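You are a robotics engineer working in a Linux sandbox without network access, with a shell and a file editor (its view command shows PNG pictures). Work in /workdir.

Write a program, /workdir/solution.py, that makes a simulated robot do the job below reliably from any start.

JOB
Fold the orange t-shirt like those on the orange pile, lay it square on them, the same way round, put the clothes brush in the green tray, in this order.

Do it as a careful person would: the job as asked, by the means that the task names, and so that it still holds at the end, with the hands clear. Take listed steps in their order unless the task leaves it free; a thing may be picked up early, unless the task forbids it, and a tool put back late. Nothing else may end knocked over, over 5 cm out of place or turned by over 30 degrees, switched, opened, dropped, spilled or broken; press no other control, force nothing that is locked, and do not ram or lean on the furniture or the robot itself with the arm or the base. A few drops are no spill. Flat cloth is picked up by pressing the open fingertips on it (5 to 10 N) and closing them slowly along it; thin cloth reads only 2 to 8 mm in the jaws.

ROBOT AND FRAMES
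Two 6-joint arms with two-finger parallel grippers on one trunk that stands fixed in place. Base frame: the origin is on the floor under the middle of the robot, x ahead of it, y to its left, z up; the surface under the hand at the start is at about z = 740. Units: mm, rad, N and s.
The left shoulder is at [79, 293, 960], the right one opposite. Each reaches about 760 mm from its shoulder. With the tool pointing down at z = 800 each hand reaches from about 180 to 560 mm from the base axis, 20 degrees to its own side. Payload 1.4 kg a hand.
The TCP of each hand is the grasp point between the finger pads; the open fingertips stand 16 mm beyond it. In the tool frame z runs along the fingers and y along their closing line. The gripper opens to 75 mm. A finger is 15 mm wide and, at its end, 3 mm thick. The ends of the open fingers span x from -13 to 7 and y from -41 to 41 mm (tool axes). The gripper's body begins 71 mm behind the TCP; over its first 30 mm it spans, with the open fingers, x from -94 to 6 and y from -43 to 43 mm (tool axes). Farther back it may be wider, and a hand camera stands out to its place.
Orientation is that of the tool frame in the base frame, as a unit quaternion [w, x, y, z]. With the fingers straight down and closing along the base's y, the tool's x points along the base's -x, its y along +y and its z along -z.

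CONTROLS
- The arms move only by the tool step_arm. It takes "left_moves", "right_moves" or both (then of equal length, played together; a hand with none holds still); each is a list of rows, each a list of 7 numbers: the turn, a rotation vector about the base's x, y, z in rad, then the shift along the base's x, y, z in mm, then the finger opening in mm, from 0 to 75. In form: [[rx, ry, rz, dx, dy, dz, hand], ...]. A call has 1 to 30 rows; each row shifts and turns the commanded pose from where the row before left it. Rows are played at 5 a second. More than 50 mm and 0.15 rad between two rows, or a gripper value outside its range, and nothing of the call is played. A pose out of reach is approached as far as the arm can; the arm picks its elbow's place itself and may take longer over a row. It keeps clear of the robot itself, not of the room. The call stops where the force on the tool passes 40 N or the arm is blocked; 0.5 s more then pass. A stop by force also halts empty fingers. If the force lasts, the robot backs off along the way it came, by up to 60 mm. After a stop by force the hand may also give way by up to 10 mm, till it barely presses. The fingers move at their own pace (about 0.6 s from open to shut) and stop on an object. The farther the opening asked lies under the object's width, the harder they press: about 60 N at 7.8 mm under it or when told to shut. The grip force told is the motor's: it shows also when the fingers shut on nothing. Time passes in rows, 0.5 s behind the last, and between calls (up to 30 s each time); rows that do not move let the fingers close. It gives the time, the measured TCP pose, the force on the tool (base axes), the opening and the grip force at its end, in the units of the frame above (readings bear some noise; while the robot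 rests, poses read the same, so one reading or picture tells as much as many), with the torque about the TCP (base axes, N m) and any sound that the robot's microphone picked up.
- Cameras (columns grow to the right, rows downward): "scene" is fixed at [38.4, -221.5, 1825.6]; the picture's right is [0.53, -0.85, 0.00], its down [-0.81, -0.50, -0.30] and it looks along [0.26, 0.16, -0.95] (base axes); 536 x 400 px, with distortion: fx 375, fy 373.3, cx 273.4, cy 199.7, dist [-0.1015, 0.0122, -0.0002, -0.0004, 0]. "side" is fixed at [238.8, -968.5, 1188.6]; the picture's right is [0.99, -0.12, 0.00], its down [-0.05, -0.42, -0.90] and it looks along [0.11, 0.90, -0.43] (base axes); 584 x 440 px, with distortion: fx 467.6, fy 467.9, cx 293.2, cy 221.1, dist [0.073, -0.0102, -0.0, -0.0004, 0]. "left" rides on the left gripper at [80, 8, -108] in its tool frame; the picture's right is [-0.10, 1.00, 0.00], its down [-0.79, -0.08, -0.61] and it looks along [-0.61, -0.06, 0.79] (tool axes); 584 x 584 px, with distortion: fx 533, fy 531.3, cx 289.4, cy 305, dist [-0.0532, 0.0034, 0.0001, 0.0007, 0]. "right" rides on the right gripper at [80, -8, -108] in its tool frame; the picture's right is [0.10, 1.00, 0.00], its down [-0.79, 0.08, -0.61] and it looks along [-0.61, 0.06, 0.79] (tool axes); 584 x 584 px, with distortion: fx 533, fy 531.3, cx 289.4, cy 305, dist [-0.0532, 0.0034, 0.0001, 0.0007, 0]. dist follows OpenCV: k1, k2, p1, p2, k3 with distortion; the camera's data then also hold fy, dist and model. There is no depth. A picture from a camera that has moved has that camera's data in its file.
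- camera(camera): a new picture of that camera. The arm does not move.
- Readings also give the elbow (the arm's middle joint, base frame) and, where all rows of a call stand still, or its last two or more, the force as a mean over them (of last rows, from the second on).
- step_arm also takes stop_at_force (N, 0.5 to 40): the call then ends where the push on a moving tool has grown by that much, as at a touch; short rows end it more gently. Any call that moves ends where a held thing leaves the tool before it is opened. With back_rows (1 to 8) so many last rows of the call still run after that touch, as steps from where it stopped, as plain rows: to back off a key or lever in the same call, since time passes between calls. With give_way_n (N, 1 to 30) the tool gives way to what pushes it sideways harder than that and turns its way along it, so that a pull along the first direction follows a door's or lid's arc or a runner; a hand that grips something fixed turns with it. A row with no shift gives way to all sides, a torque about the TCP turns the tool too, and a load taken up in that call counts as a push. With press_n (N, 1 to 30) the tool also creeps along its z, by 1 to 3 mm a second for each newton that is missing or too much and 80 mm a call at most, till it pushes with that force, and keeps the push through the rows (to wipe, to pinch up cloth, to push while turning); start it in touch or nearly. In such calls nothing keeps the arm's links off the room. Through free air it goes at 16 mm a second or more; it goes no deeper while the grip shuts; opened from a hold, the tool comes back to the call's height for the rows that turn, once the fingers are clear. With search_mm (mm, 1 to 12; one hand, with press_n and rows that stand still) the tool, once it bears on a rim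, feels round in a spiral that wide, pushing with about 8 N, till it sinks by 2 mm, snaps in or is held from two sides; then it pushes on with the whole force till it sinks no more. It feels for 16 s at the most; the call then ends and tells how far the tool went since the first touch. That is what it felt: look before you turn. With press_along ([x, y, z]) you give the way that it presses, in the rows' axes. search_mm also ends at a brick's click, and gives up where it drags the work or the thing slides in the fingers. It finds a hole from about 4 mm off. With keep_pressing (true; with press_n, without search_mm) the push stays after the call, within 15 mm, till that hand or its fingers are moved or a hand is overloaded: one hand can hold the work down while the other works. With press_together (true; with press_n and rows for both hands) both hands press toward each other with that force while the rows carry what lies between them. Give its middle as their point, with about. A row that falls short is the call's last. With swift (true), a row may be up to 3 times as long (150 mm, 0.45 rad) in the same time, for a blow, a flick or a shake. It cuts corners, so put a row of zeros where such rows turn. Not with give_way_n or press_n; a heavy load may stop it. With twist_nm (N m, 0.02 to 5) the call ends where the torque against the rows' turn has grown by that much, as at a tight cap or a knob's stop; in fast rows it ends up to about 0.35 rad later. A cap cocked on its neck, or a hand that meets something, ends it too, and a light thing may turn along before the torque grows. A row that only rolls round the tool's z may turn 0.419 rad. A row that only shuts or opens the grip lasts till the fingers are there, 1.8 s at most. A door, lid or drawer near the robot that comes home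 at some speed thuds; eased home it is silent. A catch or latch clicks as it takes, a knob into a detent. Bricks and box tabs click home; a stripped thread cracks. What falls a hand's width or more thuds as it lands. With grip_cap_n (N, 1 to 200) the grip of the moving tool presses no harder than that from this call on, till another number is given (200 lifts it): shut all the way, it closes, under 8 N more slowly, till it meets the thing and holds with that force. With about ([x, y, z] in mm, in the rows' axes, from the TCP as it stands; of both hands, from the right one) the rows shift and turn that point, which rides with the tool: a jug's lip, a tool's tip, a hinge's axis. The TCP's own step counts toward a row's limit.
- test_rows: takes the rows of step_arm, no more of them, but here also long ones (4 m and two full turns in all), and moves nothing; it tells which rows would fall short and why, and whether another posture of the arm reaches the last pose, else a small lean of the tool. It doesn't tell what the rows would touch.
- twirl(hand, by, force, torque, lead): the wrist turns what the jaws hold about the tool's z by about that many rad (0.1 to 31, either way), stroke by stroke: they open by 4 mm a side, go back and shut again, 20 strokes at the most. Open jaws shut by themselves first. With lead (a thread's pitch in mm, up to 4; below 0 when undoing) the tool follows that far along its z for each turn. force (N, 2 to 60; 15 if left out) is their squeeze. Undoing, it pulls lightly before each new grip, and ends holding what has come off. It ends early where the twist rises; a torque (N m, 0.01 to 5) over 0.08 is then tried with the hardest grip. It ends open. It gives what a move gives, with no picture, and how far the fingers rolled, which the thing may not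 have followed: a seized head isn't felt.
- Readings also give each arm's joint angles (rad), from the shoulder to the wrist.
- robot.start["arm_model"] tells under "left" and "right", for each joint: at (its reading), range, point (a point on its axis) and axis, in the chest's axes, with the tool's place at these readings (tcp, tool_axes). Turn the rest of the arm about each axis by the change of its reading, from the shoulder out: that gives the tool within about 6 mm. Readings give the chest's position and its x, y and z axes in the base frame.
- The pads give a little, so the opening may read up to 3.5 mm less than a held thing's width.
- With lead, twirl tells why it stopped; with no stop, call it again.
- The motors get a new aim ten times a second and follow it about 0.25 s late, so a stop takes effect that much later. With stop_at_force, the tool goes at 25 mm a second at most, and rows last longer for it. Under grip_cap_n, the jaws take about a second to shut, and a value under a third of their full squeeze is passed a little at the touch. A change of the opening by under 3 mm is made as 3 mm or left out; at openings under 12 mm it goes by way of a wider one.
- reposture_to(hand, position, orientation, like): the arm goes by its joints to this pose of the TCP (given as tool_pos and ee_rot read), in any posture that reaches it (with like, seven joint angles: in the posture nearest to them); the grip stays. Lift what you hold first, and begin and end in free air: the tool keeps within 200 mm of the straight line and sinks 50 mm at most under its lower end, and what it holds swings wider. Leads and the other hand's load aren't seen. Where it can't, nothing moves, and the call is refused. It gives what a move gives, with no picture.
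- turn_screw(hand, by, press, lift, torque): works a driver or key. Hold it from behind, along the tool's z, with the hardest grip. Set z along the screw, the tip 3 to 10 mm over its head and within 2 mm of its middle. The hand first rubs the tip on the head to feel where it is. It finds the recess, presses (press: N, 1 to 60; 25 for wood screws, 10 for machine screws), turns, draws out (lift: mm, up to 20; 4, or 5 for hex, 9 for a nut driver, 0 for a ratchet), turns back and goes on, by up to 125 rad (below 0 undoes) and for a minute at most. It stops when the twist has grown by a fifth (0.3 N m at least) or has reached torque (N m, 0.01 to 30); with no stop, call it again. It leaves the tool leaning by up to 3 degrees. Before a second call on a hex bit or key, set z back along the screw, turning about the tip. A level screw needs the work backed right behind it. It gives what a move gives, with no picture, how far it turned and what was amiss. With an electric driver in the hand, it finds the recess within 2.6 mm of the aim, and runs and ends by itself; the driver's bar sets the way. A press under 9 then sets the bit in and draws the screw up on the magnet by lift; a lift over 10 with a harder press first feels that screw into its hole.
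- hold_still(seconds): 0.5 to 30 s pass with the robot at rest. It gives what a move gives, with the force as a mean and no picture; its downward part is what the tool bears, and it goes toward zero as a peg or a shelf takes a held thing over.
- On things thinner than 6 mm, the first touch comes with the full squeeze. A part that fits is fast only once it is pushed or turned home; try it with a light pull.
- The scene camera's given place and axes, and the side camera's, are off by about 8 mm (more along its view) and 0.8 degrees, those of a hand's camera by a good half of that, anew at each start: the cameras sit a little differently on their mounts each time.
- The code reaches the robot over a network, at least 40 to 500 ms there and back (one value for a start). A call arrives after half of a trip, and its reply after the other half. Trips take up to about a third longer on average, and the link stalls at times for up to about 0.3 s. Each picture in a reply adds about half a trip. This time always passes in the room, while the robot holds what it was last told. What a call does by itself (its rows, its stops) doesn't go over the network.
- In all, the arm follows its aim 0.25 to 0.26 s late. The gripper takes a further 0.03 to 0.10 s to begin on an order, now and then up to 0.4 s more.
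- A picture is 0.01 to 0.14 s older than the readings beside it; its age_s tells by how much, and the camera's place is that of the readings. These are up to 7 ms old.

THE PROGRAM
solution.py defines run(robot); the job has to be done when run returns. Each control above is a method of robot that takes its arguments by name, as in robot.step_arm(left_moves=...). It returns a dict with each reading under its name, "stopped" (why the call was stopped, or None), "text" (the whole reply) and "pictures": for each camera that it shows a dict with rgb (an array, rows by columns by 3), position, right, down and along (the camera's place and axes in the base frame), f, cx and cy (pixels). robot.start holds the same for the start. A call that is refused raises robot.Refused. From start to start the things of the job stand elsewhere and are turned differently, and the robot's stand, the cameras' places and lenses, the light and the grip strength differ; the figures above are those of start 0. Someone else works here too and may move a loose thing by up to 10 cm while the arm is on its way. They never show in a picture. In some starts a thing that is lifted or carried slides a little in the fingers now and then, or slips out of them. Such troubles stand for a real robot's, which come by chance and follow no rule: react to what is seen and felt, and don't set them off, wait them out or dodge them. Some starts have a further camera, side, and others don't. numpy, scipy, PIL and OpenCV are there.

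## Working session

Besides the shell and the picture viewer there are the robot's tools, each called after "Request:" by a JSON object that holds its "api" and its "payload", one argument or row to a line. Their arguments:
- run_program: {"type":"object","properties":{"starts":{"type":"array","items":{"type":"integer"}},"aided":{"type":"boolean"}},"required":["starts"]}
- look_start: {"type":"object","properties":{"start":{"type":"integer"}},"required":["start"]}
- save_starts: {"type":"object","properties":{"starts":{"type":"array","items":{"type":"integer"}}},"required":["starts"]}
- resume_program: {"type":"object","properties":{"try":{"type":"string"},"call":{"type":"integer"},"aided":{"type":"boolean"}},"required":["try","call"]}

Start 0 reads:
clock: 0.0
left_tool_pos: [360.1, 164.1, 952.6]
left_ee_rot: [0.003, 0.003, 1.0, 0.001]
left_wrist_force: [-0.4, -0.1, -0.7]
left_torque: [-0.02, 0.0, 0.0]
left_width: 75.0
left_finger_force: 0.0
left_joint angles: [0.379, 0.377, 0.0, 1.484, 1.278, 1.574, 0.372]
left_elbow: [169.0, 256.9, 1205.1]
right_tool_pos: [303.8, -137.8, 1001.5]
right_ee_rot: [-0.001, -0.003, 1.0, 0.002]
right_wrist_force: [-0.5, 0.1, -0.5]
right_torque: [0.01, 0.04, 0.01]
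right_width: 75.0
right_finger_force: 0.0
right_joint angles: [0.511, 0.225, 0.0, 1.487, 1.428, 1.566, 0.506]
right_elbow: [129.0, -261.1, 1216.9]
chest position: [0.1, -0.2, 960.1]
chest axes: [[1.0, 0.0, 0.0], [0.0, 1.0, 0.0], [0.0, 0.0, 1.0]]
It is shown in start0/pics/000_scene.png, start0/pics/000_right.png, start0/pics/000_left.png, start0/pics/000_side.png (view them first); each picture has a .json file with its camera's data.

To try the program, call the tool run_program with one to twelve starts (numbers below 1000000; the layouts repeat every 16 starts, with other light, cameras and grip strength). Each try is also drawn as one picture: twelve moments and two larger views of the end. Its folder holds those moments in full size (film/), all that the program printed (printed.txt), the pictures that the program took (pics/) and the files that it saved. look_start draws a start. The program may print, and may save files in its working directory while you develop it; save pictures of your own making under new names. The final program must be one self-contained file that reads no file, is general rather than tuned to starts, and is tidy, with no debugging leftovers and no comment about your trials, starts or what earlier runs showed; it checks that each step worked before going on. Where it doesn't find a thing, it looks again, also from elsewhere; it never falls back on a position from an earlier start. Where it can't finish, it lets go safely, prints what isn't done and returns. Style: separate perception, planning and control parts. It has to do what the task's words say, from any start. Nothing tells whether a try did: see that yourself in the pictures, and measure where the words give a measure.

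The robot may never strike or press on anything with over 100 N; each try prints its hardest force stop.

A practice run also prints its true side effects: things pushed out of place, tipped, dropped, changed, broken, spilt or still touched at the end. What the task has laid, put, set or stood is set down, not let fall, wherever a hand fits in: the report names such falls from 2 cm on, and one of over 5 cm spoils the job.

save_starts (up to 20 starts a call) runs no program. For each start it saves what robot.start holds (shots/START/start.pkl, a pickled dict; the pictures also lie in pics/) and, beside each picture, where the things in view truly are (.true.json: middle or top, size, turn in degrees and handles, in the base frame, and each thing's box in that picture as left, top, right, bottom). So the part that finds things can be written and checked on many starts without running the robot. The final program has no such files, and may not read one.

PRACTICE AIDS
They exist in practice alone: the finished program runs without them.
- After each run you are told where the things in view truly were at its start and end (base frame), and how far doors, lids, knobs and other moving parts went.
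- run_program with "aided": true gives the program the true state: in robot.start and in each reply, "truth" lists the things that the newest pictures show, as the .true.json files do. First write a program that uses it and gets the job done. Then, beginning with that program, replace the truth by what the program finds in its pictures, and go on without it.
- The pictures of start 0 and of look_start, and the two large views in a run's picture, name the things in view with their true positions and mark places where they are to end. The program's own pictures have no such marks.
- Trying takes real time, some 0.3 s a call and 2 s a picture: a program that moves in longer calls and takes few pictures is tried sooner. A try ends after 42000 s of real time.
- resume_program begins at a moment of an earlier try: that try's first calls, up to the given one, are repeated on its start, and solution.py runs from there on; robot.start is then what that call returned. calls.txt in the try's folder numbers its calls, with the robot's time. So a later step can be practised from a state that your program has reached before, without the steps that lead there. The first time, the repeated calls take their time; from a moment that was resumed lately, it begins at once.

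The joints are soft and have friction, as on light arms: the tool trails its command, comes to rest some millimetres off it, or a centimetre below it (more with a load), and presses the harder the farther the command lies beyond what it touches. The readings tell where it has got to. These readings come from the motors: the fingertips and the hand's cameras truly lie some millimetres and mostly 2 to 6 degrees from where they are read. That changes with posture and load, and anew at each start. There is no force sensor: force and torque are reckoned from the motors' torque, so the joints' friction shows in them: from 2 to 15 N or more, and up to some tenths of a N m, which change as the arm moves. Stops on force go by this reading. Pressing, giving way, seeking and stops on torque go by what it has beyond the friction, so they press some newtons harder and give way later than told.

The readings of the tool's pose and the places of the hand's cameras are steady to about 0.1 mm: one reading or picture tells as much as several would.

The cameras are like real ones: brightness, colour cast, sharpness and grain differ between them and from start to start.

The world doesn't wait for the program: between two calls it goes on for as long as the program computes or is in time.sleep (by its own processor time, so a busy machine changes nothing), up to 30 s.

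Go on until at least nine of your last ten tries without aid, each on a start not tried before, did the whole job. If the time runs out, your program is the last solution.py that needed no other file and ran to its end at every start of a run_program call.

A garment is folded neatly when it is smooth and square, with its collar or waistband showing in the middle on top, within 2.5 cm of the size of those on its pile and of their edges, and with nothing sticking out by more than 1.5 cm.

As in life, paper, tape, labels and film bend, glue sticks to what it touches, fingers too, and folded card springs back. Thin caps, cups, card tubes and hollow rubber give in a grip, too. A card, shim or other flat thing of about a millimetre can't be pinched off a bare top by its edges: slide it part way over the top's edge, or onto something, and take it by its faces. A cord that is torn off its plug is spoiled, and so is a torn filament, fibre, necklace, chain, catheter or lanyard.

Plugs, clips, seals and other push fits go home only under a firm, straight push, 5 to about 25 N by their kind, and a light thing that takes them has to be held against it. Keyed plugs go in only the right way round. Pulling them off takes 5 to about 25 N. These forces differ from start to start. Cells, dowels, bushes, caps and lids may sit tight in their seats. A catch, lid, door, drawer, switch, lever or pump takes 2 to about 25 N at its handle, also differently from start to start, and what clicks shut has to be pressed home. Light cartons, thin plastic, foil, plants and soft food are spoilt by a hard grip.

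```bash
cd /workdir; ls -laR . | head -60; cat start0/pics/*.json | head -150; nproc; free -g; python3 -V; pip list 2>/dev/null | head -50
```

```text
.:
total 16
drwxr-xr-x  4 agent agent 4096 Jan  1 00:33 .
drwxr-xr-x 22 root  root  4096 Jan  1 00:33 ..
drwxr-xr-x  2 agent agent 4096 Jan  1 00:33 pics
drwxr-xr-x  3 agent agent 4096 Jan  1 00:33 start0

./pics:
total 8
drwxr-xr-x 2 agent agent 4096 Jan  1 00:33 .
drwxr-xr-x 4 agent agent 4096 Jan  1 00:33 ..

./start0:
total 12
drwxr-xr-x 3 agent agent 4096 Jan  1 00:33 .
drwxr-xr-x 4 agent agent 4096 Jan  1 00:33 ..
drwxr-xr-x 2 agent agent 4096 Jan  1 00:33 pics

./start0/pics:
total 1488
drwxr-xr-x 2 agent agent   4096 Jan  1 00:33 .
drwxr-xr-x 3 agent agent   4096 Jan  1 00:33 ..
-rw-r--r-- 1 agent agent    273 Jan  1  1970 000_left.json
-rw-r--r-- 1 agent agent 427782 Jan  1  1970 000_left.png
-rw-r--r-- 1 agent agent    275 Jan  1  1970 000_right.json
-rw-r--r-- 1 agent agent 405774 Jan  1  1970 000_right.png
-rw-r--r-- 1 agent agent    274 Jan  1  1970 000_scene.json
-rw-r--r-- 1 agent agent 316633 Jan  1  1970 000_scene.png
-rw-r--r-- 1 agent agent    270 Jan  1  1970 000_side.json
-rw-r--r-- 1 agent agent 339319 Jan  1  1970 000_side.png
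{"position": [280.8, 171.9, 1060.0], "right": [0.1039, 0.9945, 0.0018], "down": [0.7836, -0.083, 0.6157], "along": [0.6125, -0.0625, -0.788], "f": 533.0, "cx": 289.4, "cy": 305.0, "fy": 531.3, "dist": [-0.0532, 0.0034, 0.0001, 0.0007, 0], "model": "radial", "age_s": 0.032}{"position": [224.1, -146.6, 1109.4], "right": [-0.1017, 0.9948, 0.0054], "down": [0.7878, 0.0773, 0.6111], "along": [0.6075, 0.0665, -0.7915], "f": 533.0, "cx": 289.4, "cy": 305.0, "fy": 531.3, "dist": [-0.0532, 0.0034, 0.0001, 0.0007, 0], "model": "radial", "age_s": 0.051}{"position": [38.4, -221.5, 1825.6], "right": [0.5284, -0.849, 0.0], "down": [-0.809, -0.5035, -0.3034], "along": [0.2576, 0.1603, -0.9529], "f": 375.0, "cx": 273.4, "cy": 199.7, "fy": 373.3, "dist": [-0.1015, 0.0122, -0.0002, -0.0004, 0], "model": "radial", "age_s": 0.054}{"position": [238.8, -968.5, 1188.6], "right": [0.9931, -0.1172, 0.0], "down": [-0.05, -0.4236, -0.9045], "along": [0.106, 0.8982, -0.4265], "f": 467.6, "cx": 293.2, "cy": 221.1, "fy": 467.9, "dist": [0.073, -0.0102, -0.0, -0.0004, 0], "model": "radial", "age_s": 0.092}2
               total        used        free      shared  buff/cache   available
Mem:               3           0           3           0           0           3
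Swap:              0           0           0
Python 3.13.15
```

View /workdir/start0/pics/000_scene.png

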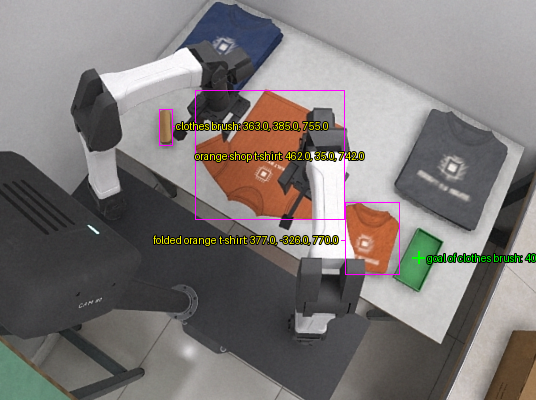

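View /workdir/start0/pics/000_right.png

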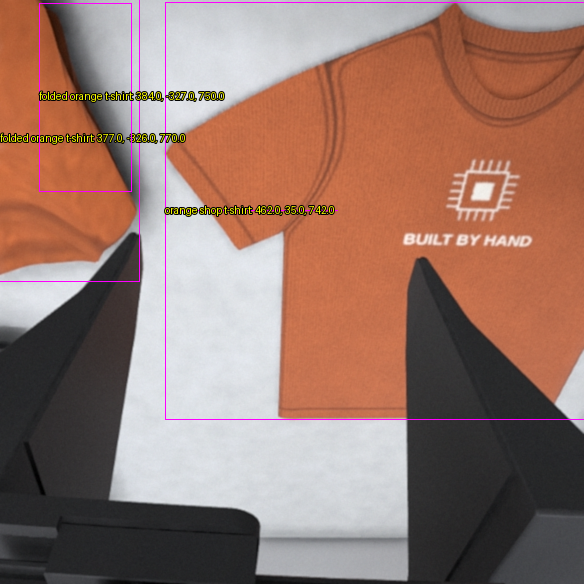

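View /workdir/start0/pics/000_left.png

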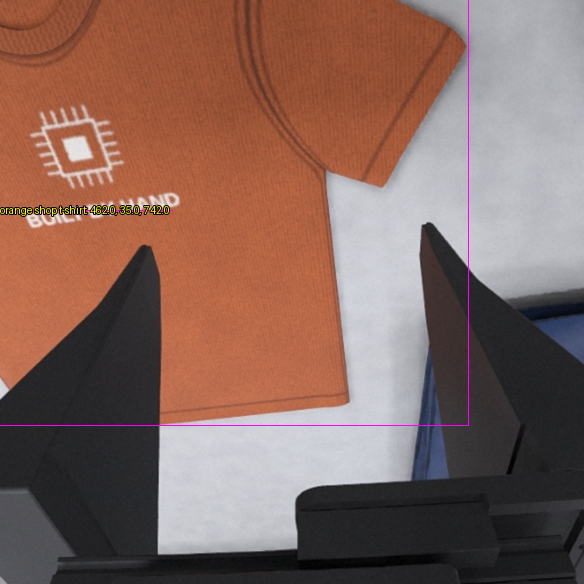

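View /workdir/start0/pics/000_side.png

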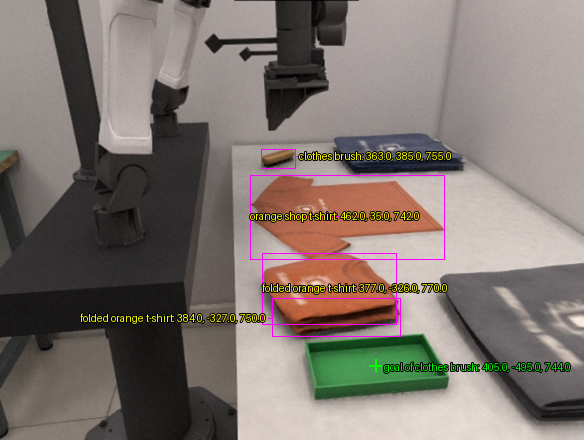

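Request:
{"api": "save_starts", "payload": {
  "starts": [0,1,2,3,4,5,6,7,8,9,10,11,12,13,14,15]
}}

```text
shots/0: start.pkl, pics/000_scene.true.json, pics/000_right.true.json, pics/000_left.true.json, pics/000_side.true.json
shots/1: start.pkl, pics/000_scene.true.json, pics/000_right.true.json, pics/000_left.true.json, pics/000_side.true.json
shots/2: start.pkl, pics/000_scene.true.json, pics/000_right.true.json, pics/000_left.true.json, pics/000_side.true.json
shots/3: start.pkl, pics/000_scene.true.json, pics/000_right.true.json, pics/000_left.true.json, pics/000_side.true.json
shots/4: start.pkl, pics/000_scene.true.json, pics/000_right.true.json, pics/000_left.true.json, pics/000_side.true.json
shots/5: start.pkl, pics/000_scene.true.json, pics/000_right.true.json, pics/000_left.true.json, pics/000_side.true.json
shots/6: start.pkl, pics/000_scene.true.json, pics/000_right.true.json, pics/000_left.true.json, pics/000_side.true.json
shots/7: start.pkl, pics/000_scene.true.json, pics/000_right.true.json, pics/000_left.true.json, pics/000_side.true.json
shots/8: start.pkl, pics/000_scene.true.json, pics/000_right.true.json, pics/000_left.true.json, pics/000_side.true.json
shots/9: start.pkl, pics/000_scene.true.json, pics/000_right.true.json, pics/000_left.true.json, pics/000_side.true.json
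shots/10: start.pkl, pics/000_scene.true.json, pics/000_right.true.json, pics/000_left.true.json, pics/000_side.true.json
shots/11: start.pkl, pics/000_scene.true.json, pics/000_right.true.json, pics/000_left.true.json, pics/000_side.true.json
shots/12: start.pkl, pics/000_scene.true.json, pics/000_right.true.json, pics/000_left.true.json, pics/000_side.true.json
shots/13: start.pkl, pics/000_scene.true.json, pics/000_right.true.json, pics/000_left.true.json, pics/000_side.true.json
shots/14: start.pkl, pics/000_scene.true.json, pics/000_right.true.json, pics/000_left.true.json, pics/000_side.true.json
shots/15: start.pkl, pics/000_scene.true.json, pics/000_right.true.json, pics/000_left.true.json, pics/000_side.true.json
```

Request:
{"api": "look_start", "payload": {
  "start": 1
}}

```text
clock: 0.0
left_tool_pos: [249.8, 477.0, 1024.7]
left_ee_rot: [0.0, -0.002, 1.0, 0.003]
left_wrist_force: [0.9, -0.3, 0.4]
left_torque: [0.04, 0.0, 0.01]
left_width: 75.0
left_finger_force: 0.0
left_joint angles: [-0.648, 0.091, 0.0, 1.553, 1.494, 1.574, -0.642]
left_elbow: [94.9, 327.2, 1223.0]
right_tool_pos: [315.5, -109.7, 953.2]
right_ee_rot: [0.001, -0.002, 1.0, 0.004]
right_wrist_force: [-1.3, 0.6, -0.7]
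right_torque: [0.02, -0.01, -0.01]
right_width: 75.0
right_finger_force: 0.0
right_joint angles: [0.564, 0.316, 0.0, 1.566, 1.255, 1.564, 0.56]
right_elbow: [145.9, -245.9, 1211.2]
chest position: [-0.1, 0.0, 960.0]
chest axes: [[1.0, 0.0, 0.0], [0.0, 1.0, 0.0], [0.0, 0.0, 1.0]]
pictures: runs/002_start1/pics/000_scene.png, runs/002_start1/pics/000_right.png, runs/002_start1/pics/000_left.png, runs/002_start1/pics/000_side.png
```

```bash
cd /workdir; ls shots/0 shots/0/pics; cat shots/0/pics/000_scene.true.json; echo; python3 -c "
import pickle
s=pickle.load(open('shots/0/start.pkl','rb'))
for k,v in s.items():
    if k=='pictures':
        for c,p in v.items(): print(c,{a:(b if a!='rgb' else b.shape) for a,b in p.items()})
    else: print(k,repr(v))
"
python3 -c "import scipy,cv2,numpy,PIL;print(scipy.__version__,cv2.__version__,numpy.__version__,PIL.__version__)"; python3 -c "import matplotlib"; python3 -c "import mujoco"; which gcc g++
```

```text
shots/0:
pics
start.pkl

shots/0/pics:
000_left.json
000_left.png
000_left.true.json
000_right.json
000_right.png
000_right.true.json
000_scene.json
000_scene.png
000_scene.true.json
000_side.json
000_side.png
000_side.true.json
{"time_s": 0.0, "things": [{"name": "orange shop t-shirt", "centre": [462.0, 35.0, 742.0], "corners": [[662.0, 192.0, 743.0], [353.0, 261.0, 743.0], [369.0, -199.0, 743.0], [672.0, -109.0, 742.0]], "top_z": 748.0, "own_corners": [[672.0, -109.0, 742.0], [662.0, 192.0, 743.0], [353.0, 261.0, 743.0], [369.0, -199.0, 743.0]], "lies_open": 1.0, "neck": [282.0, 29.0, 742.0], "box": [195, 90, 344, 219]}, {"name": "clothes brush", "centre": [363.0, 385.0, 755.0], "size": [38.0, 120.0, 31.0], "yaw": -51.0, "tilt": 0, "foot_top_z": [740.0, 771.0], "box": [159, 109, 172, 145]}, {"name": "green tray", "top":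 [405.0, -495.0, 744.0], "size": [78.0, 164.0], "yaw": -90.0}, {"name": "folded orange t-shirt", "centre": [377.0, -326.0, 770.0], "size": [180.0, 199.0, 20.0], "yaw": -76.0, "tilt": 0, "foot_top_z": [760.0, 781.0], "box": [345, 202, 399, 274]}, {"name": "folded orange t-shirt", "centre": [384.0, -327.0, 750.0], "size": [180.0, 199.0, 20.0], "yaw": -78.0, "tilt": 0, "foot_top_z": [737.0, 762.0]}]}
stopped None
text 'clock: 0.0\nleft_tool_pos: [360.1, 164.1, 952.6]\nleft_ee_rot: [0.003, 0.003, 1.0, 0.001]\nleft_wrist_force: [-0.4, -0.1, -0.7]\nleft_torque: [-0.02, 0.0, 0.0]\nleft_width: 75.0\nleft_finger_force: 0.0\nleft_joint angles: [0.379, 0.377, 0.0, 1.484, 1.278, 1.574, 0.372]\nleft_elbow: [169.0, 256.9, 1205.1]\nright_tool_pos: [303.8, -137.8, 1001.5]\nright_ee_rot: [-0.001, -0.003, 1.0, 0.002]\nright_wrist_force: [-0.5, 0.1, -0.5]\nright_torque: [0.01, 0.04, 0.01]\nright_width: 75.0\nright_finger_force: 0.0\nright_joint angles: [0.511, 0.225, 0.0, 1.487, 1.428, 1.566, 0.506]\nright_elbow: [129.0, -261.1, 1216.9]\nchest position: [0.1, -0.2, 960.1]\nchest axes: [[1.0, 0.0, 0.0], [0.0, 1.0, 0.0], [0.0, 0.0, 1.0]]'
clock 0.0
left_tool_pos [360.1, 164.1, 952.6]
left_ee_rot [0.003, 0.003, 1.0, 0.001]
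left_wrist_force [-0.4, -0.1, -0.7]
left_torque [-0.02, 0.0, 0.0]
left_width 75.0
left_finger_force 0.0
left_joint angles [0.379, 0.377, 0.0, 1.484, 1.278, 1.574, 0.372]
left_elbow [169.0, 256.9, 1205.1]
right_tool_pos [303.8, -137.8, 1001.5]
right_ee_rot [-0.001, -0.003, 1.0, 0.002]
right_wrist_force [-0.5, 0.1, -0.5]
right_torque [0.01, 0.04, 0.01]
right_width 75.0
right_finger_force 0.0
right_joint angles [0.511, 0.225, 0.0, 1.487, 1.428, 1.566, 0.506]
right_elbow [129.0, -261.1, 1216.9]
chest position [0.1, -0.2, 960.1]
chest axes [[1.0, 0.0, 0.0], [0.0, 1.0, 0.0], [0.0, 0.0, 1.0]]
scene {'position': array([  38.4, -221.5, 1825.6]), 'right': array([ 0.5284, -0.849 ,  0.    ]), 'down': array([-0.809 , -0.5035, -0.3034]), 'along': array([ 0.2576,  0.1603, -0.9529]), 'f': 375.0, 'cx': 273.4, 'cy': 199.7, 'fy': 373.3, 'dist': array([-0.1015,  0.0122, -0.0002, -0.0004,  0.    ]), 'model': 'radial', 'age_s': 0.054, 'rgb': (400, 536, 3)}
right {'position': array([ 224.1, -146.6, 1109.4]), 'right': array([-0.1017,  0.9948,  0.0054]), 'down': array([0.7878, 0.0773, 0.6111]), 'along': array([ 0.6075,  0.0665, -0.7915]), 'f': 533.0, 'cx': 289.4, 'cy': 305.0, 'fy': 531.3, 'dist': array([-0.0532,  0.0034,  0.0001,  0.0007,  0.    ]), 'model': 'radial', 'age_s': 0.051, 'rgb': (584, 584, 3)}
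left {'position': array([ 280.8,  171.9, 1060. ]), 'right': array([0.1039, 0.9945, 0.0018]), 'down': array([ 0.7836, -0.083 ,  0.6157]), 'along': array([ 0.6125, -0.0625, -0.788 ]), 'f': 533.0, 'cx': 289.4, 'cy': 305.0, 'fy': 531.3, 'dist': array([-0.0532,  0.0034,  0.0001,  0.0007,  0.    ]), 'model': 'radial', 'age_s': 0.032, 'rgb': (584, 584, 3)}
side {'position': array([ 238.8, -968.5, 1188.6]), 'right': array([ 0.9931, -0.1172,  0.    ]), 'down': array([-0.05  , -0.4236, -0.9045]), 'along': array([ 0.106 ,  0.8982, -0.4265]), 'f': 467.6, 'cx': 293.2, 'cy': 221.1, 'fy': 467.9, 'dist': array([ 0.073 , -0.0102, -0.    , -0.0004,  0.    ]), 'model': 'radial', 'age_s': 0.092, 'rgb': (440, 584, 3)}
arm_model {'left': {'at': [0.37821, 0.37664, 0.0, 1.48301, 1.27741, 1.57411, 0.37228], 'range': [[-2.58309, 3.01942], [-1.53589, 2.05949], [0.0, 0.0], [0.03491, 3.05433], [-1.53589, 1.53589], [0.03491, 3.10669], [-2.05949, 2.05949]], 'point': [[60.0, 300.0, -40.9], [78.6, 292.6, 0.0], [78.6, 292.6, 0.0], [168.8, 256.7, 245.5], [403.0, 163.7, 233.2], [440.0, 149.1, 159.4], [403.5, 163.7, 123.9]], 'axis': [[0.0, 0.0, -1.0], [0.3692, 0.9294, 0.0], [0.0, 0.0, 0.0], [0.3692, 0.9294, 0.0], [0.3692, 0.9294, 0.0], [0.9294, -0.3692, 0.0045], [-0.0054, -0.0015, 1.0]], 'slides': [False, False, False, False, False, False, False], 'tcp': [360.2, 164.1, -7.3], 'tool_axes': [[-1.0, 0.0059, -0.0054], [0.0059, 1.0, 0.0015], [0.0054, 0.0015, -1.0]]}, 'right': {'at': [0.51103, 0.2255, 0.0, 1.48772, 1.42698, 1.56556, 0.50615], 'range': [[-2.58309, 3.01942], [-1.53589, 2.05949], [0.0, 0.0], [0.03491, 3.05433], [-1.53589, 1.53589], [0.03491, 3.10669], [-2.05949, 2.05949]], 'point': [[60.0, -300.0, -40.9], [77.4, -290.2, 0.0], [77.4, -290.2, 0.0], [128.9, -261.3, 257.3], [347.9, -138.6, 281.9], [382.4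, -119.2, 208.0], [347.9, -138.3, 172.6]], 'axis': [[0.0, 0.0, 1.0], [-0.4891, 0.8722, 0.0], [0.0, 0.0, 0.0], [-0.4891, 0.8722, 0.0], [-0.4891, 0.8722, 0.0], [-0.8722, -0.4891, -0.0015], [-0.0013, 0.0053, -1.0]], 'slides': [False, False, False, False, False, False, False], 'tcp': [303.8, -137.9, 41.7], 'tool_axes': [[-1.0, -0.0049, 0.0013], [-0.0049, 1.0, 0.0053], [-0.0013, 0.0053, -1.0]]}}
1.16.1 4.12.0 2.3.5 12.3.0Traceback (most recent call last):
  File "<string>", line 1, in <module>
    import matplotlib
ModuleNotFoundError: No module named 'matplotlib'
which: no gcc in (/usr/local/sbin:/usr/local/bin:/usr/sbin:/usr/bin:/sbin:/bin)
which: no g++ in (/usr/local/sbin:/usr/local/bin:/usr/sbin:/usr/bin:/sbin:/bin)
```

```bash
cd /workdir; mkdir -p tmp; cat > tools_montage.py <<'E'
import sys
from PIL import Image, ImageDraw
def montage(paths, out, cols=4, scale=1.0, labels=None):
    ims=[Image.open(p).convert('RGB') if isinstance(p,str) else Image.fromarray(p) for p in paths]
    ims=[im.resize((int(im.width*scale),int(im.height*scale)),Image.LANCZOS) for im in ims]
    w=max(i.width for i in ims);h=max(i.height for i in ims)
    rows=(len(ims)+cols-1)//cols
    M=Image.new('RGB',(w*cols,h*rows))
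    d=ImageDraw.Draw(M)
    for k,im in enumerate(ims):
        M.paste(im,((k%cols)*w,(k//cols)*h))
        d.text(((k%cols)*w+3,(k//cols)*h+3),labels[k] if labels else (paths[k].split('/')[-1] if isinstance(paths[k],str) else str(k)),fill=(255,255,0))
    M.save(out)
if __name__=='__main__':
    montage(sys.argv[4:],sys.argv[1],int(sys.argv[2]),float(sys.argv[3]))
E
python3 -c "
from tools_montage import montage
montage([f'shots/{i}/pics/000_scene.png' for i in range(8)],'tmp/m1.png',3,1.0,[str(i) for i in range(8)])
montage([f'shots/{i}/pics/000_scene.png' for i in range(8,16)],'tmp/m2.png',3,1.0,[str(i) for i in range(8,16)])
"
```

```text
(no output)
```

View /workdir/tmp/m1.png

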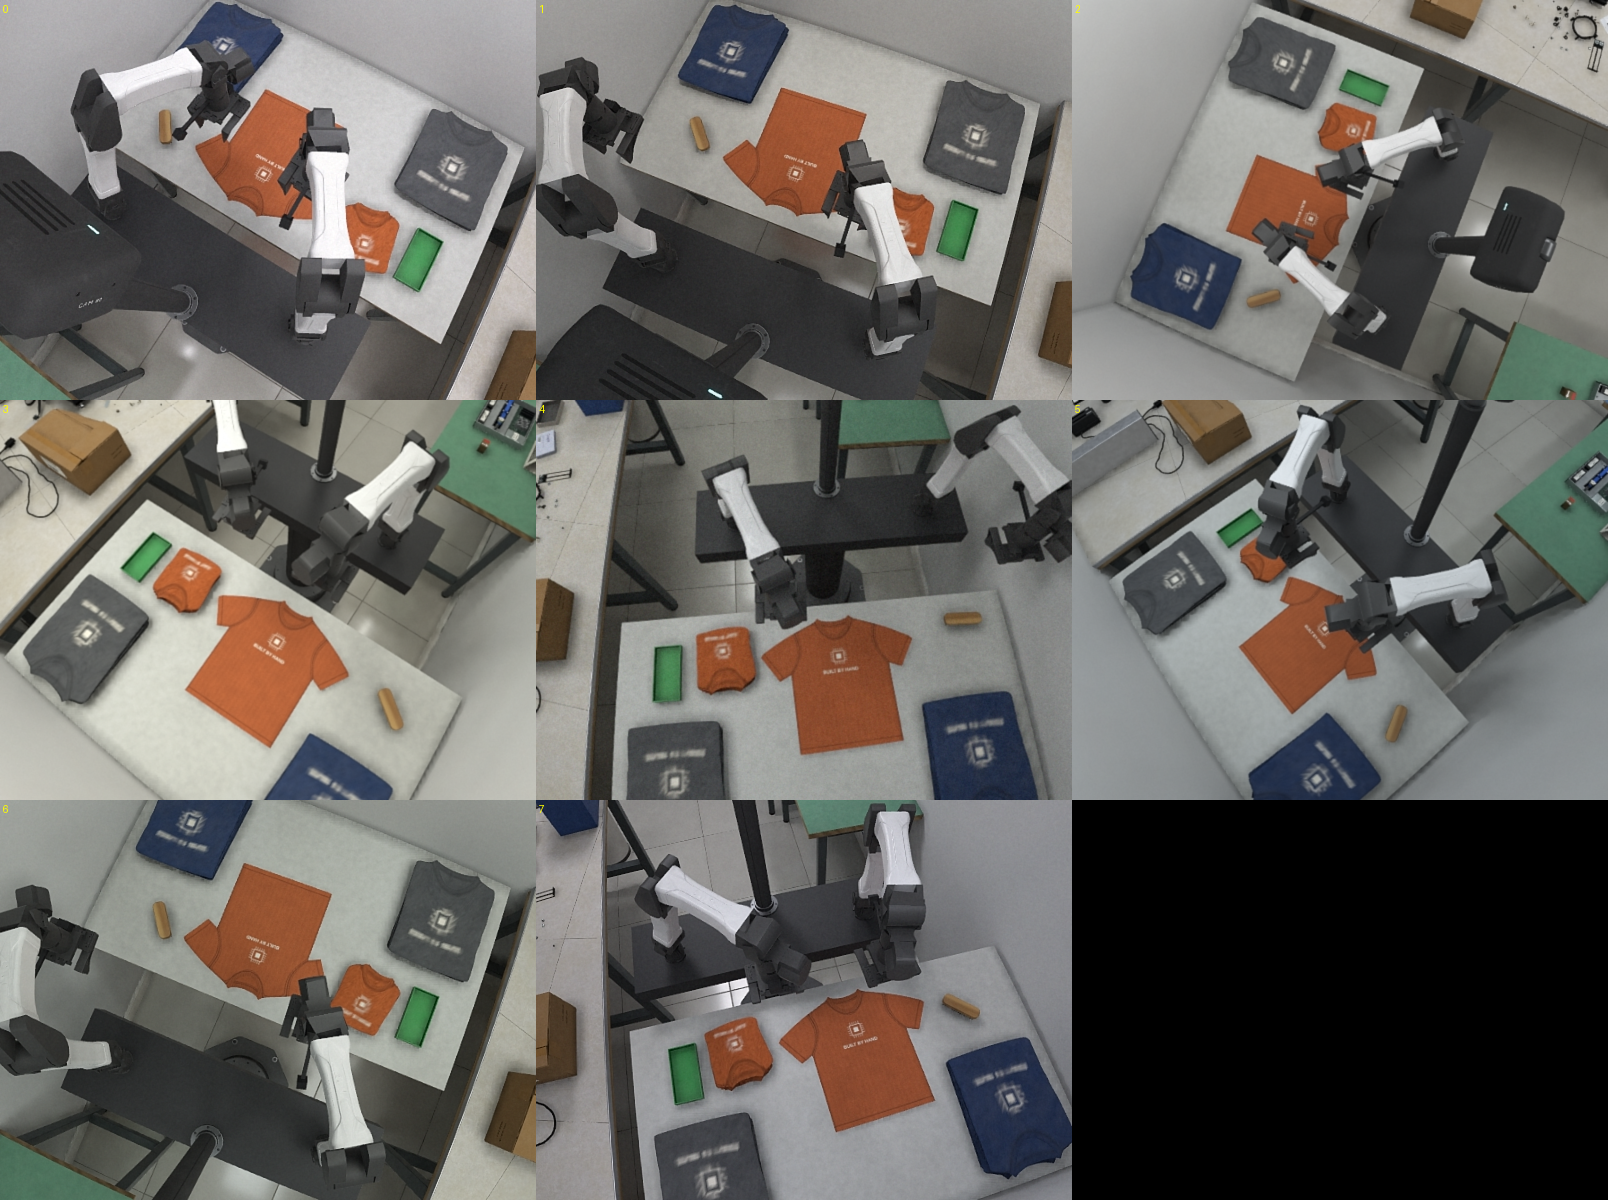

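View /workdir/tmp/m2.png

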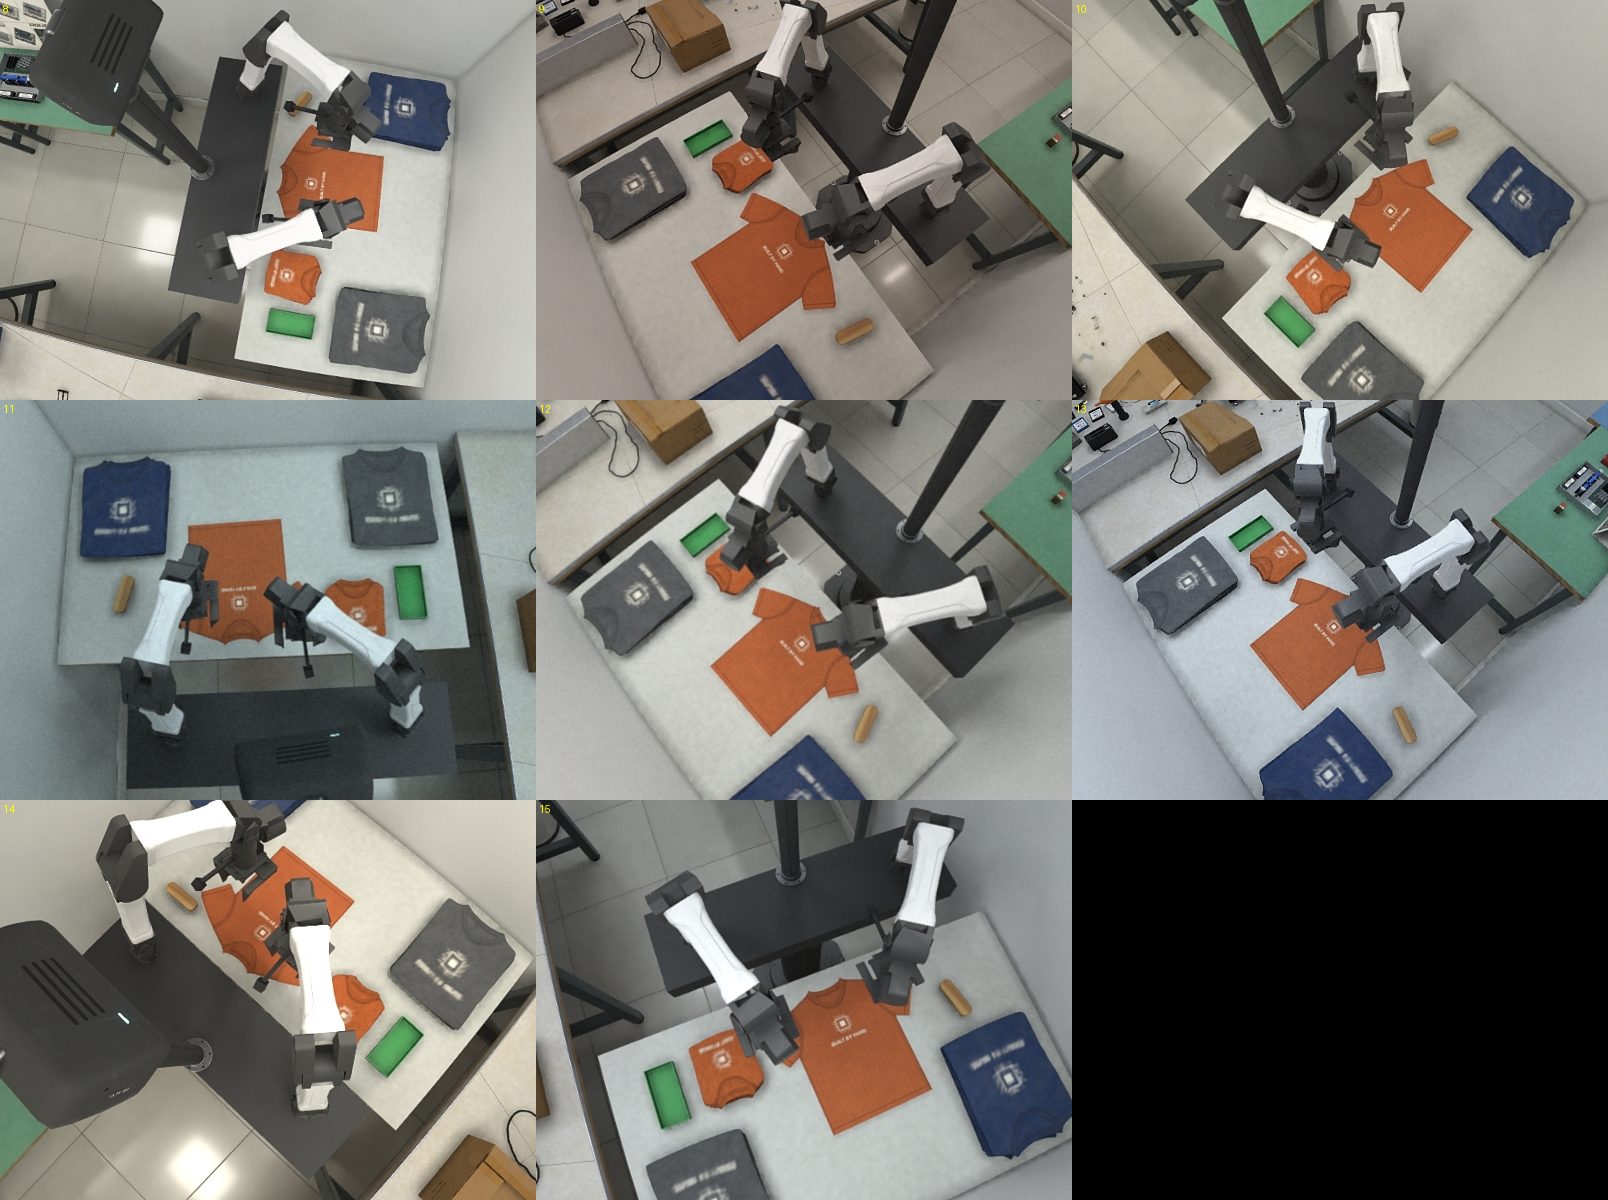

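```bash
cd /workdir; python3 -c "
import json,glob
for i in range(16):
    seen={}
    for f in sorted(glob.glob(f'shots/{i}/pics/*.true.json')):
        for t in json.load(open(f))['things']:
            t.pop('box',None)
            seen[json.dumps(t)]=t
    print('---',i)
    for t in sorted(seen.values(),key=lambda t:t['name']):
        t.pop('corners',None)
        print('  ',t.pop('name'),' '.join(f'{k}={v}'.replace('.0','') for k,v in t.items()))
"
```

```text
--- 0
   clothes brush centre=[363, 385, 755] size=[38, 120, 31] yaw=-51 tilt=0 foot_top_z=[740, 771]
   folded orange t-shirt centre=[377, -326, 770] size=[180, 199, 20] yaw=-76 tilt=0 foot_top_z=[760, 781]
   folded orange t-shirt centre=[384, -327, 750] size=[180, 199, 20] yaw=-78 tilt=0 foot_top_z=[737, 762]
   green tray top=[405, -495, 744] size=[78, 164] yaw=-90
   orange shop t-shirt centre=[462, 35, 742] top_z=748 own_corners=[[672, -109, 742], [662, 192, 743], [353, 261, 743], [369, -199, 743]] lies_open=1 neck=[282, 29, 742]
--- 1
   clothes brush centre=[454, 418, 755] size=[38, 120, 31] yaw=132 tilt=0 foot_top_z=[740, 771]
   folded orange t-shirt centre=[416, -271, 770] size=[180, 199, 20] yaw=-83 tilt=0 foot_top_z=[760, 781]
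   folded orange t-shirt centre=[424, -273, 750] size=[180, 199, 20] yaw=-86 tilt=0 foot_top_z=[737, 762]
   green tray top=[455, -445, 744] size=[78, 164] yaw=-90
   green tray centre=[455, -445, 750] size=[84, 170, 20] yaw=-90 tilt=0 foot_top_z=[740, 760]
   orange shop t-shirt centre=[512, 85, 742] top_z=748 own_corners=[[722, -59, 742], [712, 242, 743], [403, 311, 743], [419, -149, 743]] lies_open=1 neck=[332, 79, 742]
--- 2
   clothes brush centre=[437, 406, 755] size=[38, 120, 31] yaw=-51 tilt=0 foot_top_z=[740, 771]
   folded orange t-shirt centre=[399, -264, 770] size=[180, 199, 20] yaw=-84 tilt=0 foot_top_z=[760, 781]
   folded orange t-shirt centre=[406, -268, 750] size=[180, 199, 20] yaw=-87 tilt=0 foot_top_z=[737, 762]
   green tray top=[405, -445, 744] size=[78, 164] yaw=-90
   orange shop t-shirt centre=[462, 85, 742] top_z=748 own_corners=[[672, -59, 742], [662, 242, 743], [353, 311, 743], [369, -149, 743]] lies_open=1 neck=[282, 79, 742]
--- 3
   clothes brush centre=[480, 567, 755] size=[38, 120, 31] yaw=-38 tilt=0 foot_top_z=[740, 771]
   folded orange t-shirt centre=[496, -166, 770] size=[180, 199, 20] yaw=-86 tilt=0 foot_top_z=[760, 781]
   folded orange t-shirt centre=[503, -171, 750] size=[180, 199, 20] yaw=-88 tilt=0 foot_top_z=[737, 762]
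   green tray top=[505, -345, 744] size=[78, 164] yaw=-90
   green tray centre=[505, -345, 750] size=[84, 170, 20] yaw=-90 tilt=0 foot_top_z=[740, 760]
   orange shop t-shirt centre=[562, 185, 742] top_z=748 own_corners=[[772, 41, 742], [762, 342, 743], [453, 411, 743], [469, -49, 743]] lies_open=1 neck=[382, 179, 742]
--- 4
   clothes brush centre=[419, 388, 755] size=[38, 120, 31] yaw=-3 tilt=0 foot_top_z=[740, 771]
   folded orange t-shirt centre=[478, -362, 770] size=[180, 199, 20] yaw=-85 tilt=0 foot_top_z=[760, 781]
   folded orange t-shirt centre=[485, -367, 750] size=[180, 199, 20] yaw=-88 tilt=0 foot_top_z=[737, 762]
   green tray top=[505, -545, 744] size=[78, 164] yaw=-90
   orange shop t-shirt centre=[562, -15, 742] top_z=748 own_corners=[[772, -159, 742], [762, 142, 743], [453, 211, 743], [469, -249, 743]] lies_open=1 neck=[382, -21, 742]
--- 5
   clothes brush centre=[415, 429, 755] size=[38, 120, 31] yaw=-62 tilt=0 foot_top_z=[740, 771]
   folded orange t-shirt centre=[384, -318, 770] size=[180, 199, 20] yaw=-87 tilt=0 foot_top_z=[760, 781]
   folded orange t-shirt centre=[391, -324, 750] size=[180, 199, 20] yaw=-90 tilt=0 foot_top_z=[737, 762]
   green tray top=[405, -495, 744] size=[78, 164] yaw=-90
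   green tray centre=[405, -495, 750] size=[84, 170, 20] yaw=-90 tilt=0 foot_top_z=[740, 760]
   orange shop t-shirt centre=[462, 35, 742] top_z=748 own_corners=[[672, -109, 742], [662, 192, 743], [353, 261, 743], [369, -199, 743]] lies_open=1 neck=[282, 29, 742]
--- 6
   clothes brush centre=[483, 399, 755] size=[38, 120, 31] yaw=127 tilt=0 foot_top_z=[740, 771]
   folded orange t-shirt centre=[495, -268, 770] size=[180, 199, 20] yaw=-98 tilt=0 foot_top_z=[760, 781]
   folded orange t-shirt centre=[498, -275, 750] size=[180, 199, 20] yaw=-100 tilt=0 foot_top_z=[737, 762]
   green tray top=[505, -445, 744] size=[78, 164] yaw=-90
   green tray centre=[505, -445, 750] size=[84, 170, 20] yaw=-90 tilt=0 foot_top_z=[740, 760]
   orange shop t-shirt centre=[562, 85, 742] top_z=748 own_corners=[[772, -59, 742], [762, 242, 743], [453, 311, 743], [469, -149, 743]] lies_open=1 neck=[382, 79, 742]
--- 7
   clothes brush centre=[413, 521, 755] size=[38, 120, 31] yaw=136 tilt=0 foot_top_z=[740, 771]
   folded orange t-shirt centre=[382, -177, 770] size=[180, 199, 20] yaw=-83 tilt=0 foot_top_z=[760, 781]
   folded orange t-shirt centre=[389, -180, 750] size=[180, 199, 20] yaw=-85 tilt=0 foot_top_z=[737, 762]
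   green tray top=[405, -345, 744] size=[78, 164] yaw=-90
   green tray centre=[405, -345, 750] size=[84, 170, 20] yaw=-90 tilt=0 foot_top_z=[740, 760]
   orange shop t-shirt centre=[462, 185, 742] top_z=748 own_corners=[[672, 41, 742], [662, 342, 743], [353, 411, 743], [369, -49, 743]] lies_open=1 neck=[282, 179, 742]
--- 8
   clothes brush centre=[251, 339, 755] size=[38, 120, 31] yaw=148 tilt=0 foot_top_z=[740, 771]
   folded orange t-shirt centre=[333, -319, 770] size=[180, 199, 20] yaw=-93 tilt=0 foot_top_z=[760, 781]
   folded orange t-shirt centre=[338, -326, 750] size=[180, 199, 20] yaw=-96 tilt=0 foot_top_z=[737, 762]
   green tray top=[355, -495, 744] size=[78, 164] yaw=-90
   green tray centre=[355, -495, 750] size=[84, 170, 20] yaw=-90 tilt=0 foot_top_z=[740, 760]
   orange shop t-shirt centre=[412, 35, 742] top_z=748 own_corners=[[622, -109, 742], [612, 192, 743], [303, 261, 743], [319, -199, 743]] lies_open=1 neck=[232, 29, 742]
--- 9
   clothes brush centre=[456, 459, 755] size=[38, 120, 31] yaw=80 tilt=0 foot_top_z=[740, 771]
   folded orange t-shirt centre=[454, -214, 770] size=[180, 199, 20] yaw=-87 tilt=0 foot_top_z=[760, 781]
   folded orange t-shirt centre=[461, -221, 750] size=[180, 199, 20] yaw=-89 tilt=0 foot_top_z=[737, 762]
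   green tray top=[505, -395, 744] size=[78, 164] yaw=-90
   green tray centre=[505, -395, 750] size=[84, 170, 20] yaw=-90 tilt=0 foot_top_z=[740, 760]
   orange shop t-shirt centre=[562, 135, 742] top_z=748 own_corners=[[772, -9, 742], [762, 292, 743], [453, 361, 743], [469, -99, 743]] lies_open=1 neck=[382, 129, 742]
--- 10
   clothes brush centre=[400, 377, 755] size=[38, 120, 31] yaw=156 tilt=0 foot_top_z=[740, 771]
   folded orange t-shirt centre=[433, -318, 770] size=[180, 199, 20] yaw=-94 tilt=0 foot_top_z=[760, 781]
   folded orange t-shirt centre=[438, -325, 750] size=[180, 199, 20] yaw=-97 tilt=0 foot_top_z=[737, 762]
   green tray top=[455, -495, 744] size=[78, 164] yaw=-90
   green tray centre=[455, -495, 750] size=[84, 170, 20] yaw=-90 tilt=0 foot_top_z=[740, 760]
   orange shop t-shirt centre=[512, 35, 742] top_z=748 own_corners=[[722, -109, 742], [712, 192, 743], [403, 261, 743], [419, -199, 743]] lies_open=1 neck=[332, 29, 742]
--- 11
   clothes brush centre=[484, 485, 755] size=[38, 120, 31] yaw=75 tilt=0 foot_top_z=[740, 771]
   folded orange t-shirt centre=[404, -218, 770] size=[180, 199, 20] yaw=-89 tilt=0 foot_top_z=[760, 781]
   folded orange t-shirt centre=[411, -224, 750] size=[180, 199, 20] yaw=-92 tilt=0 foot_top_z=[737, 762]
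   green tray top=[455, -395, 744] size=[78, 164] yaw=-90
   orange shop t-shirt centre=[512, 135, 742] top_z=748 own_corners=[[722, -9, 742], [712, 292, 743], [403, 361, 743], [419, -99, 743]] lies_open=1 neck=[332, 129, 742]
--- 12
   clothes brush centre=[461, 353, 755] size=[38, 120, 31] yaw=-67 tilt=0 foot_top_z=[740, 771]
   folded orange t-shirt centre=[438, -321, 770] size=[180, 199, 20] yaw=-89 tilt=0 foot_top_z=[760, 781]
   folded orange t-shirt centre=[445, -327, 750] size=[180, 199, 20] yaw=-91 tilt=0 foot_top_z=[737, 762]
   green tray top=[455, -495, 744] size=[78, 164] yaw=-90
   green tray centre=[455, -495, 750] size=[84, 170, 20] yaw=-90 tilt=0 foot_top_z=[740, 760]
   orange shop t-shirt centre=[512, 35, 742] top_z=748 own_corners=[[722, -109, 742], [712, 192, 743], [403, 261, 743], [419, -199, 743]] lies_open=1 neck=[332, 29, 742]
--- 13
   clothes brush centre=[435, 542, 755] size=[38, 120, 31] yaw=-17 tilt=0 foot_top_z=[740, 771]
   folded orange t-shirt centre=[388, -221, 770] size=[180, 199, 20] yaw=-89 tilt=0 foot_top_z=[760, 781]
   folded orange t-shirt centre=[395, -227, 750] size=[180, 199, 20] yaw=-91 tilt=0 foot_top_z=[737, 762]
   green tray top=[405, -395, 744] size=[78, 164] yaw=-90
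   orange shop t-shirt centre=[462, 135, 742] top_z=748 own_corners=[[672, -9, 742], [662, 292, 743], [353, 361, 743], [369, -99, 743]] lies_open=1 neck=[282, 129, 742]
--- 14
   clothes brush centre=[256, 396, 755] size=[38, 120, 31] yaw=-179 tilt=0 foot_top_z=[740, 771]
   folded orange t-shirt centre=[338, -214, 770] size=[180, 199, 20] yaw=-83 tilt=0 foot_top_z=[760, 781]
   folded orange t-shirt centre=[345, -216, 750] size=[180, 199, 20] yaw=-85 tilt=0 foot_top_z=[737, 762]
   green tray top=[355, -395, 744] size=[78, 164] yaw=-90
   green tray centre=[355, -395, 750] size=[84, 170, 20] yaw=-90 tilt=0 foot_top_z=[740, 760]
   orange shop t-shirt centre=[412, 135, 742] top_z=748 own_corners=[[622, -9, 742], [612, 292, 743], [303, 361, 743], [319, -99, 743]] lies_open=1 neck=[232, 129, 742]
--- 15
   clothes brush centre=[451, 314, 755] size=[38, 120, 31] yaw=-77 tilt=0 foot_top_z=[740, 771]
   folded orange t-shirt centre=[395, -363, 770] size=[180, 199, 20] yaw=-89 tilt=0 foot_top_z=[760, 781]
   folded orange t-shirt centre=[402, -369, 750] size=[180, 199, 20] yaw=-91 tilt=0 foot_top_z=[737, 762]
   green tray top=[405, -545, 744] size=[78, 164] yaw=-90
   green tray centre=[405, -545, 750] size=[84, 170, 20] yaw=-90 tilt=0 foot_top_z=[740, 760]
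   orange shop t-shirt centre=[462, -15, 742] top_z=748 own_corners=[[672, -159, 742], [662, 142, 743], [353, 211, 743], [369, -249, 743]] lies_open=1 neck=[282, -21, 742]
```

```bash
cd /workdir; cat > tmp/v.py <<'E'
import pickle,numpy as np,cv2,sys
sys.path.insert(0,'.')
from tools_montage import montage
def proj(p,P):
    d=P-p['position']; x=d@p['right']/(d@p['along']); y=d@p['down']/(d@p['along'])
    k1,k2,p1,p2,k3=p['dist']; r2=x*x+y*y; s=1+k1*r2+k2*r2*r2+k3*r2**3
    return np.stack([p['f']*(x*s+2*p1*x*y+p2*(r2+2*x*x))+p['cx'],p['fy']*(y*s+p1*(r2+2*y*y)+2*p2*x*y)+p['cy']],-1)
ims=[]
for i in (3,4):
    s=pickle.load(open(f'shots/{i}/start.pkl','rb')); p=s['pictures']['scene']
    X,Y=np.meshgrid(np.arange(1000,150,-1.5),np.arange(700,-700,-1.5),indexing='ij')
    uv=proj(p,np.stack([X,Y,X*0+742],-1)).astype(np.float32)
    ims.append(cv2.remap(p['rgb'],uv[...,0],uv[...,1],cv2.INTER_CUBIC))
montage(ims,'tmp/a.png',1)
for i in range(16):
    s=pickle.load(open(f'shots/{i}/start.pkl','rb')); p=s['pictures']
    print(i,list(p),p['scene']['position'],p['scene']['along'],p['scene']['f'],p['scene']['rgb'].shape,p['left']['f'],p['left']['rgb'].shape,p['side']['position'] if 'side' in p else '',s['left_tool_pos'],s['right_tool_pos'])
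E
python3 tmp/v.py
```

```text
0 ['scene', 'right', 'left', 'side'] [  38.4 -221.5 1825.6] [ 0.2576  0.1603 -0.9529] 375.0 (400, 536, 3) 533.0 (584, 584, 3) [ 238.8 -968.5 1188.6] [360.1, 164.1, 952.6] [303.8, -137.8, 1001.5]
1 ['scene', 'right', 'left', 'side'] [ 125.9  -93.4 1840.2] [ 0.2298  0.0885 -0.9692] 368.7 (400, 536, 3) 533.0 (584, 584, 3) [ 592.5 -899.9 1184.9] [249.8, 477.0, 1024.7] [315.5, -109.7, 953.2]
2 ['scene', 'right', 'left', 'side'] [ 259.5  111.7 2221.2] [ 0.0418 -0.1023 -0.9939] 410.6 (400, 536, 3) 533.0 (584, 584, 3) [ -80.9 -824.4 1234.3] [351.1, 180.1, 952.7] [262.7, -73.4, 998.0]
3 ['scene', 'right', 'left', 'side'] [ 702.5  331.4 1837.9] [-0.2907 -0.2042 -0.9348] 362.7 (400, 536, 3) 533.0 (584, 584, 3) [ 836.5 -703.2 1298.1] [320.8, 228.4, 1000.2] [269.0, -55.2, 952.6]
4 ['scene', 'right', 'left', 'side'] [ 703.3 -115.9 1847. ] [-0.3329  0.033  -0.9424] 365.0 (400, 536, 3) 533.0 (584, 584, 3) [ -74.9 -929.8 1070.6] [273.6, 442.0, 1010.0] [358.7, -165.0, 952.9]
5 ['scene', 'right', 'left', 'side'] [ 473.6  256.8 1849. ] [-0.1839 -0.2268 -0.9564] 318.4 (400, 536, 3) 533.0 (584, 584, 3) [ 334.9 -981.9 1177.9] [298.1, 152.4, 1022.7] [298.4, -149.8, 1004.4]
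6 ['scene', 'right', 'left', 'side'] [ 276.7  -53.4 1858.5] [ 0.1057  0.0445 -0.9934] 365.8 (400, 536, 3) 533.0 (584, 584, 3) [ 812.9 -789.9 1268.6] [253.0, 477.5, 971.7] [307.0, -130.9, 952.7]
7 ['scene', 'right', 'left', 'side'] [ 698.3  -42.4 1811.8] [-0.3765  0.0982 -0.9212] 366.2 (400, 536, 3) 533.0 (584, 584, 3) [  279.5 -1167.5  1365. ] [317.0, 232.0, 1025.5] [272.3, -31.3, 975.2]
8 ['scene', 'right', 'left', 'side'] [ 237.8 -198.3 1848.4] [-0.0219  0.1241 -0.992 ] 292.1 (400, 536, 3) 533.0 (584, 584, 3) [ 284.1 -986.7 1103.4] [307.9, 132.8, 1015.9] [303.8, -138.3, 990.7]
9 ['scene', 'right', 'left', 'side'] [ 555.2  374.  1774. ] [-0.207  -0.3049 -0.9296] 320.9 (400, 536, 3) 533.0 (584, 584, 3) [ 781.  -765.6 1241.1] [324.4, 227.8, 952.4] [319.3, -98.4, 952.9]
10 ['scene', 'right', 'left', 'side'] [ 414.7 -186.9 1861.6] [-0.1052  0.1112 -0.9882] 313.8 (400, 536, 3) 533.0 (584, 584, 3) [ 643.7 -871.9 1299.7] [256.1, 92.8, 1022.2] [354.8, -173.9, 953.1]
11 ['scene', 'right', 'left', 'side'] [  33.1   38.6 2188.5] [ 0.2802 -0.014  -0.9598] 491.2 (400, 536, 3) 533.0 (584, 584, 3) [ 412.1 -871.9 1235.1] [324.3, 226.5, 975.4] [270.7, -32.8, 953.1]
12 ['scene', 'right', 'left', 'side'] [ 487.3  155.2 1831.9] [-0.1567 -0.1858 -0.97  ] 331.9 (400, 536, 3) 533.0 (584, 584, 3) [ 591.9 -967.1 1136.2] [307.9, 133.1, 999.9] [342.1, -196.9, 952.6]
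13 ['scene', 'right', 'left', 'side'] [ 549.3  406.5 1841.3] [-0.2273 -0.2736 -0.9346] 313.7 (400, 536, 3) 533.0 (584, 584, 3) [  -95.5 -1165.9  1260.7] [308.9, 247.7, 1015.8] [267.5, -54.5, 1008.8]
14 ['scene', 'right', 'left', 'side'] [  77.2 -151.8 1810.2] [ 0.117   0.1092 -0.9871] 362.4 (400, 536, 3) 533.0 (584, 584, 3) [  253.2 -1175.7  1367.9] [334.8, 211.1, 952.4] [272.4, -33.3, 983.9]
15 ['scene', 'right', 'left', 'side'] [ 557.2 -183.1 1843.7] [-0.2377  0.0951 -0.9667] 394.0 (400, 536, 3) 533.0 (584, 584, 3) [ 536.4 -981.1 1265.6] [323.8, 81.4, 952.9] [332.5, -213.7, 952.6]
```

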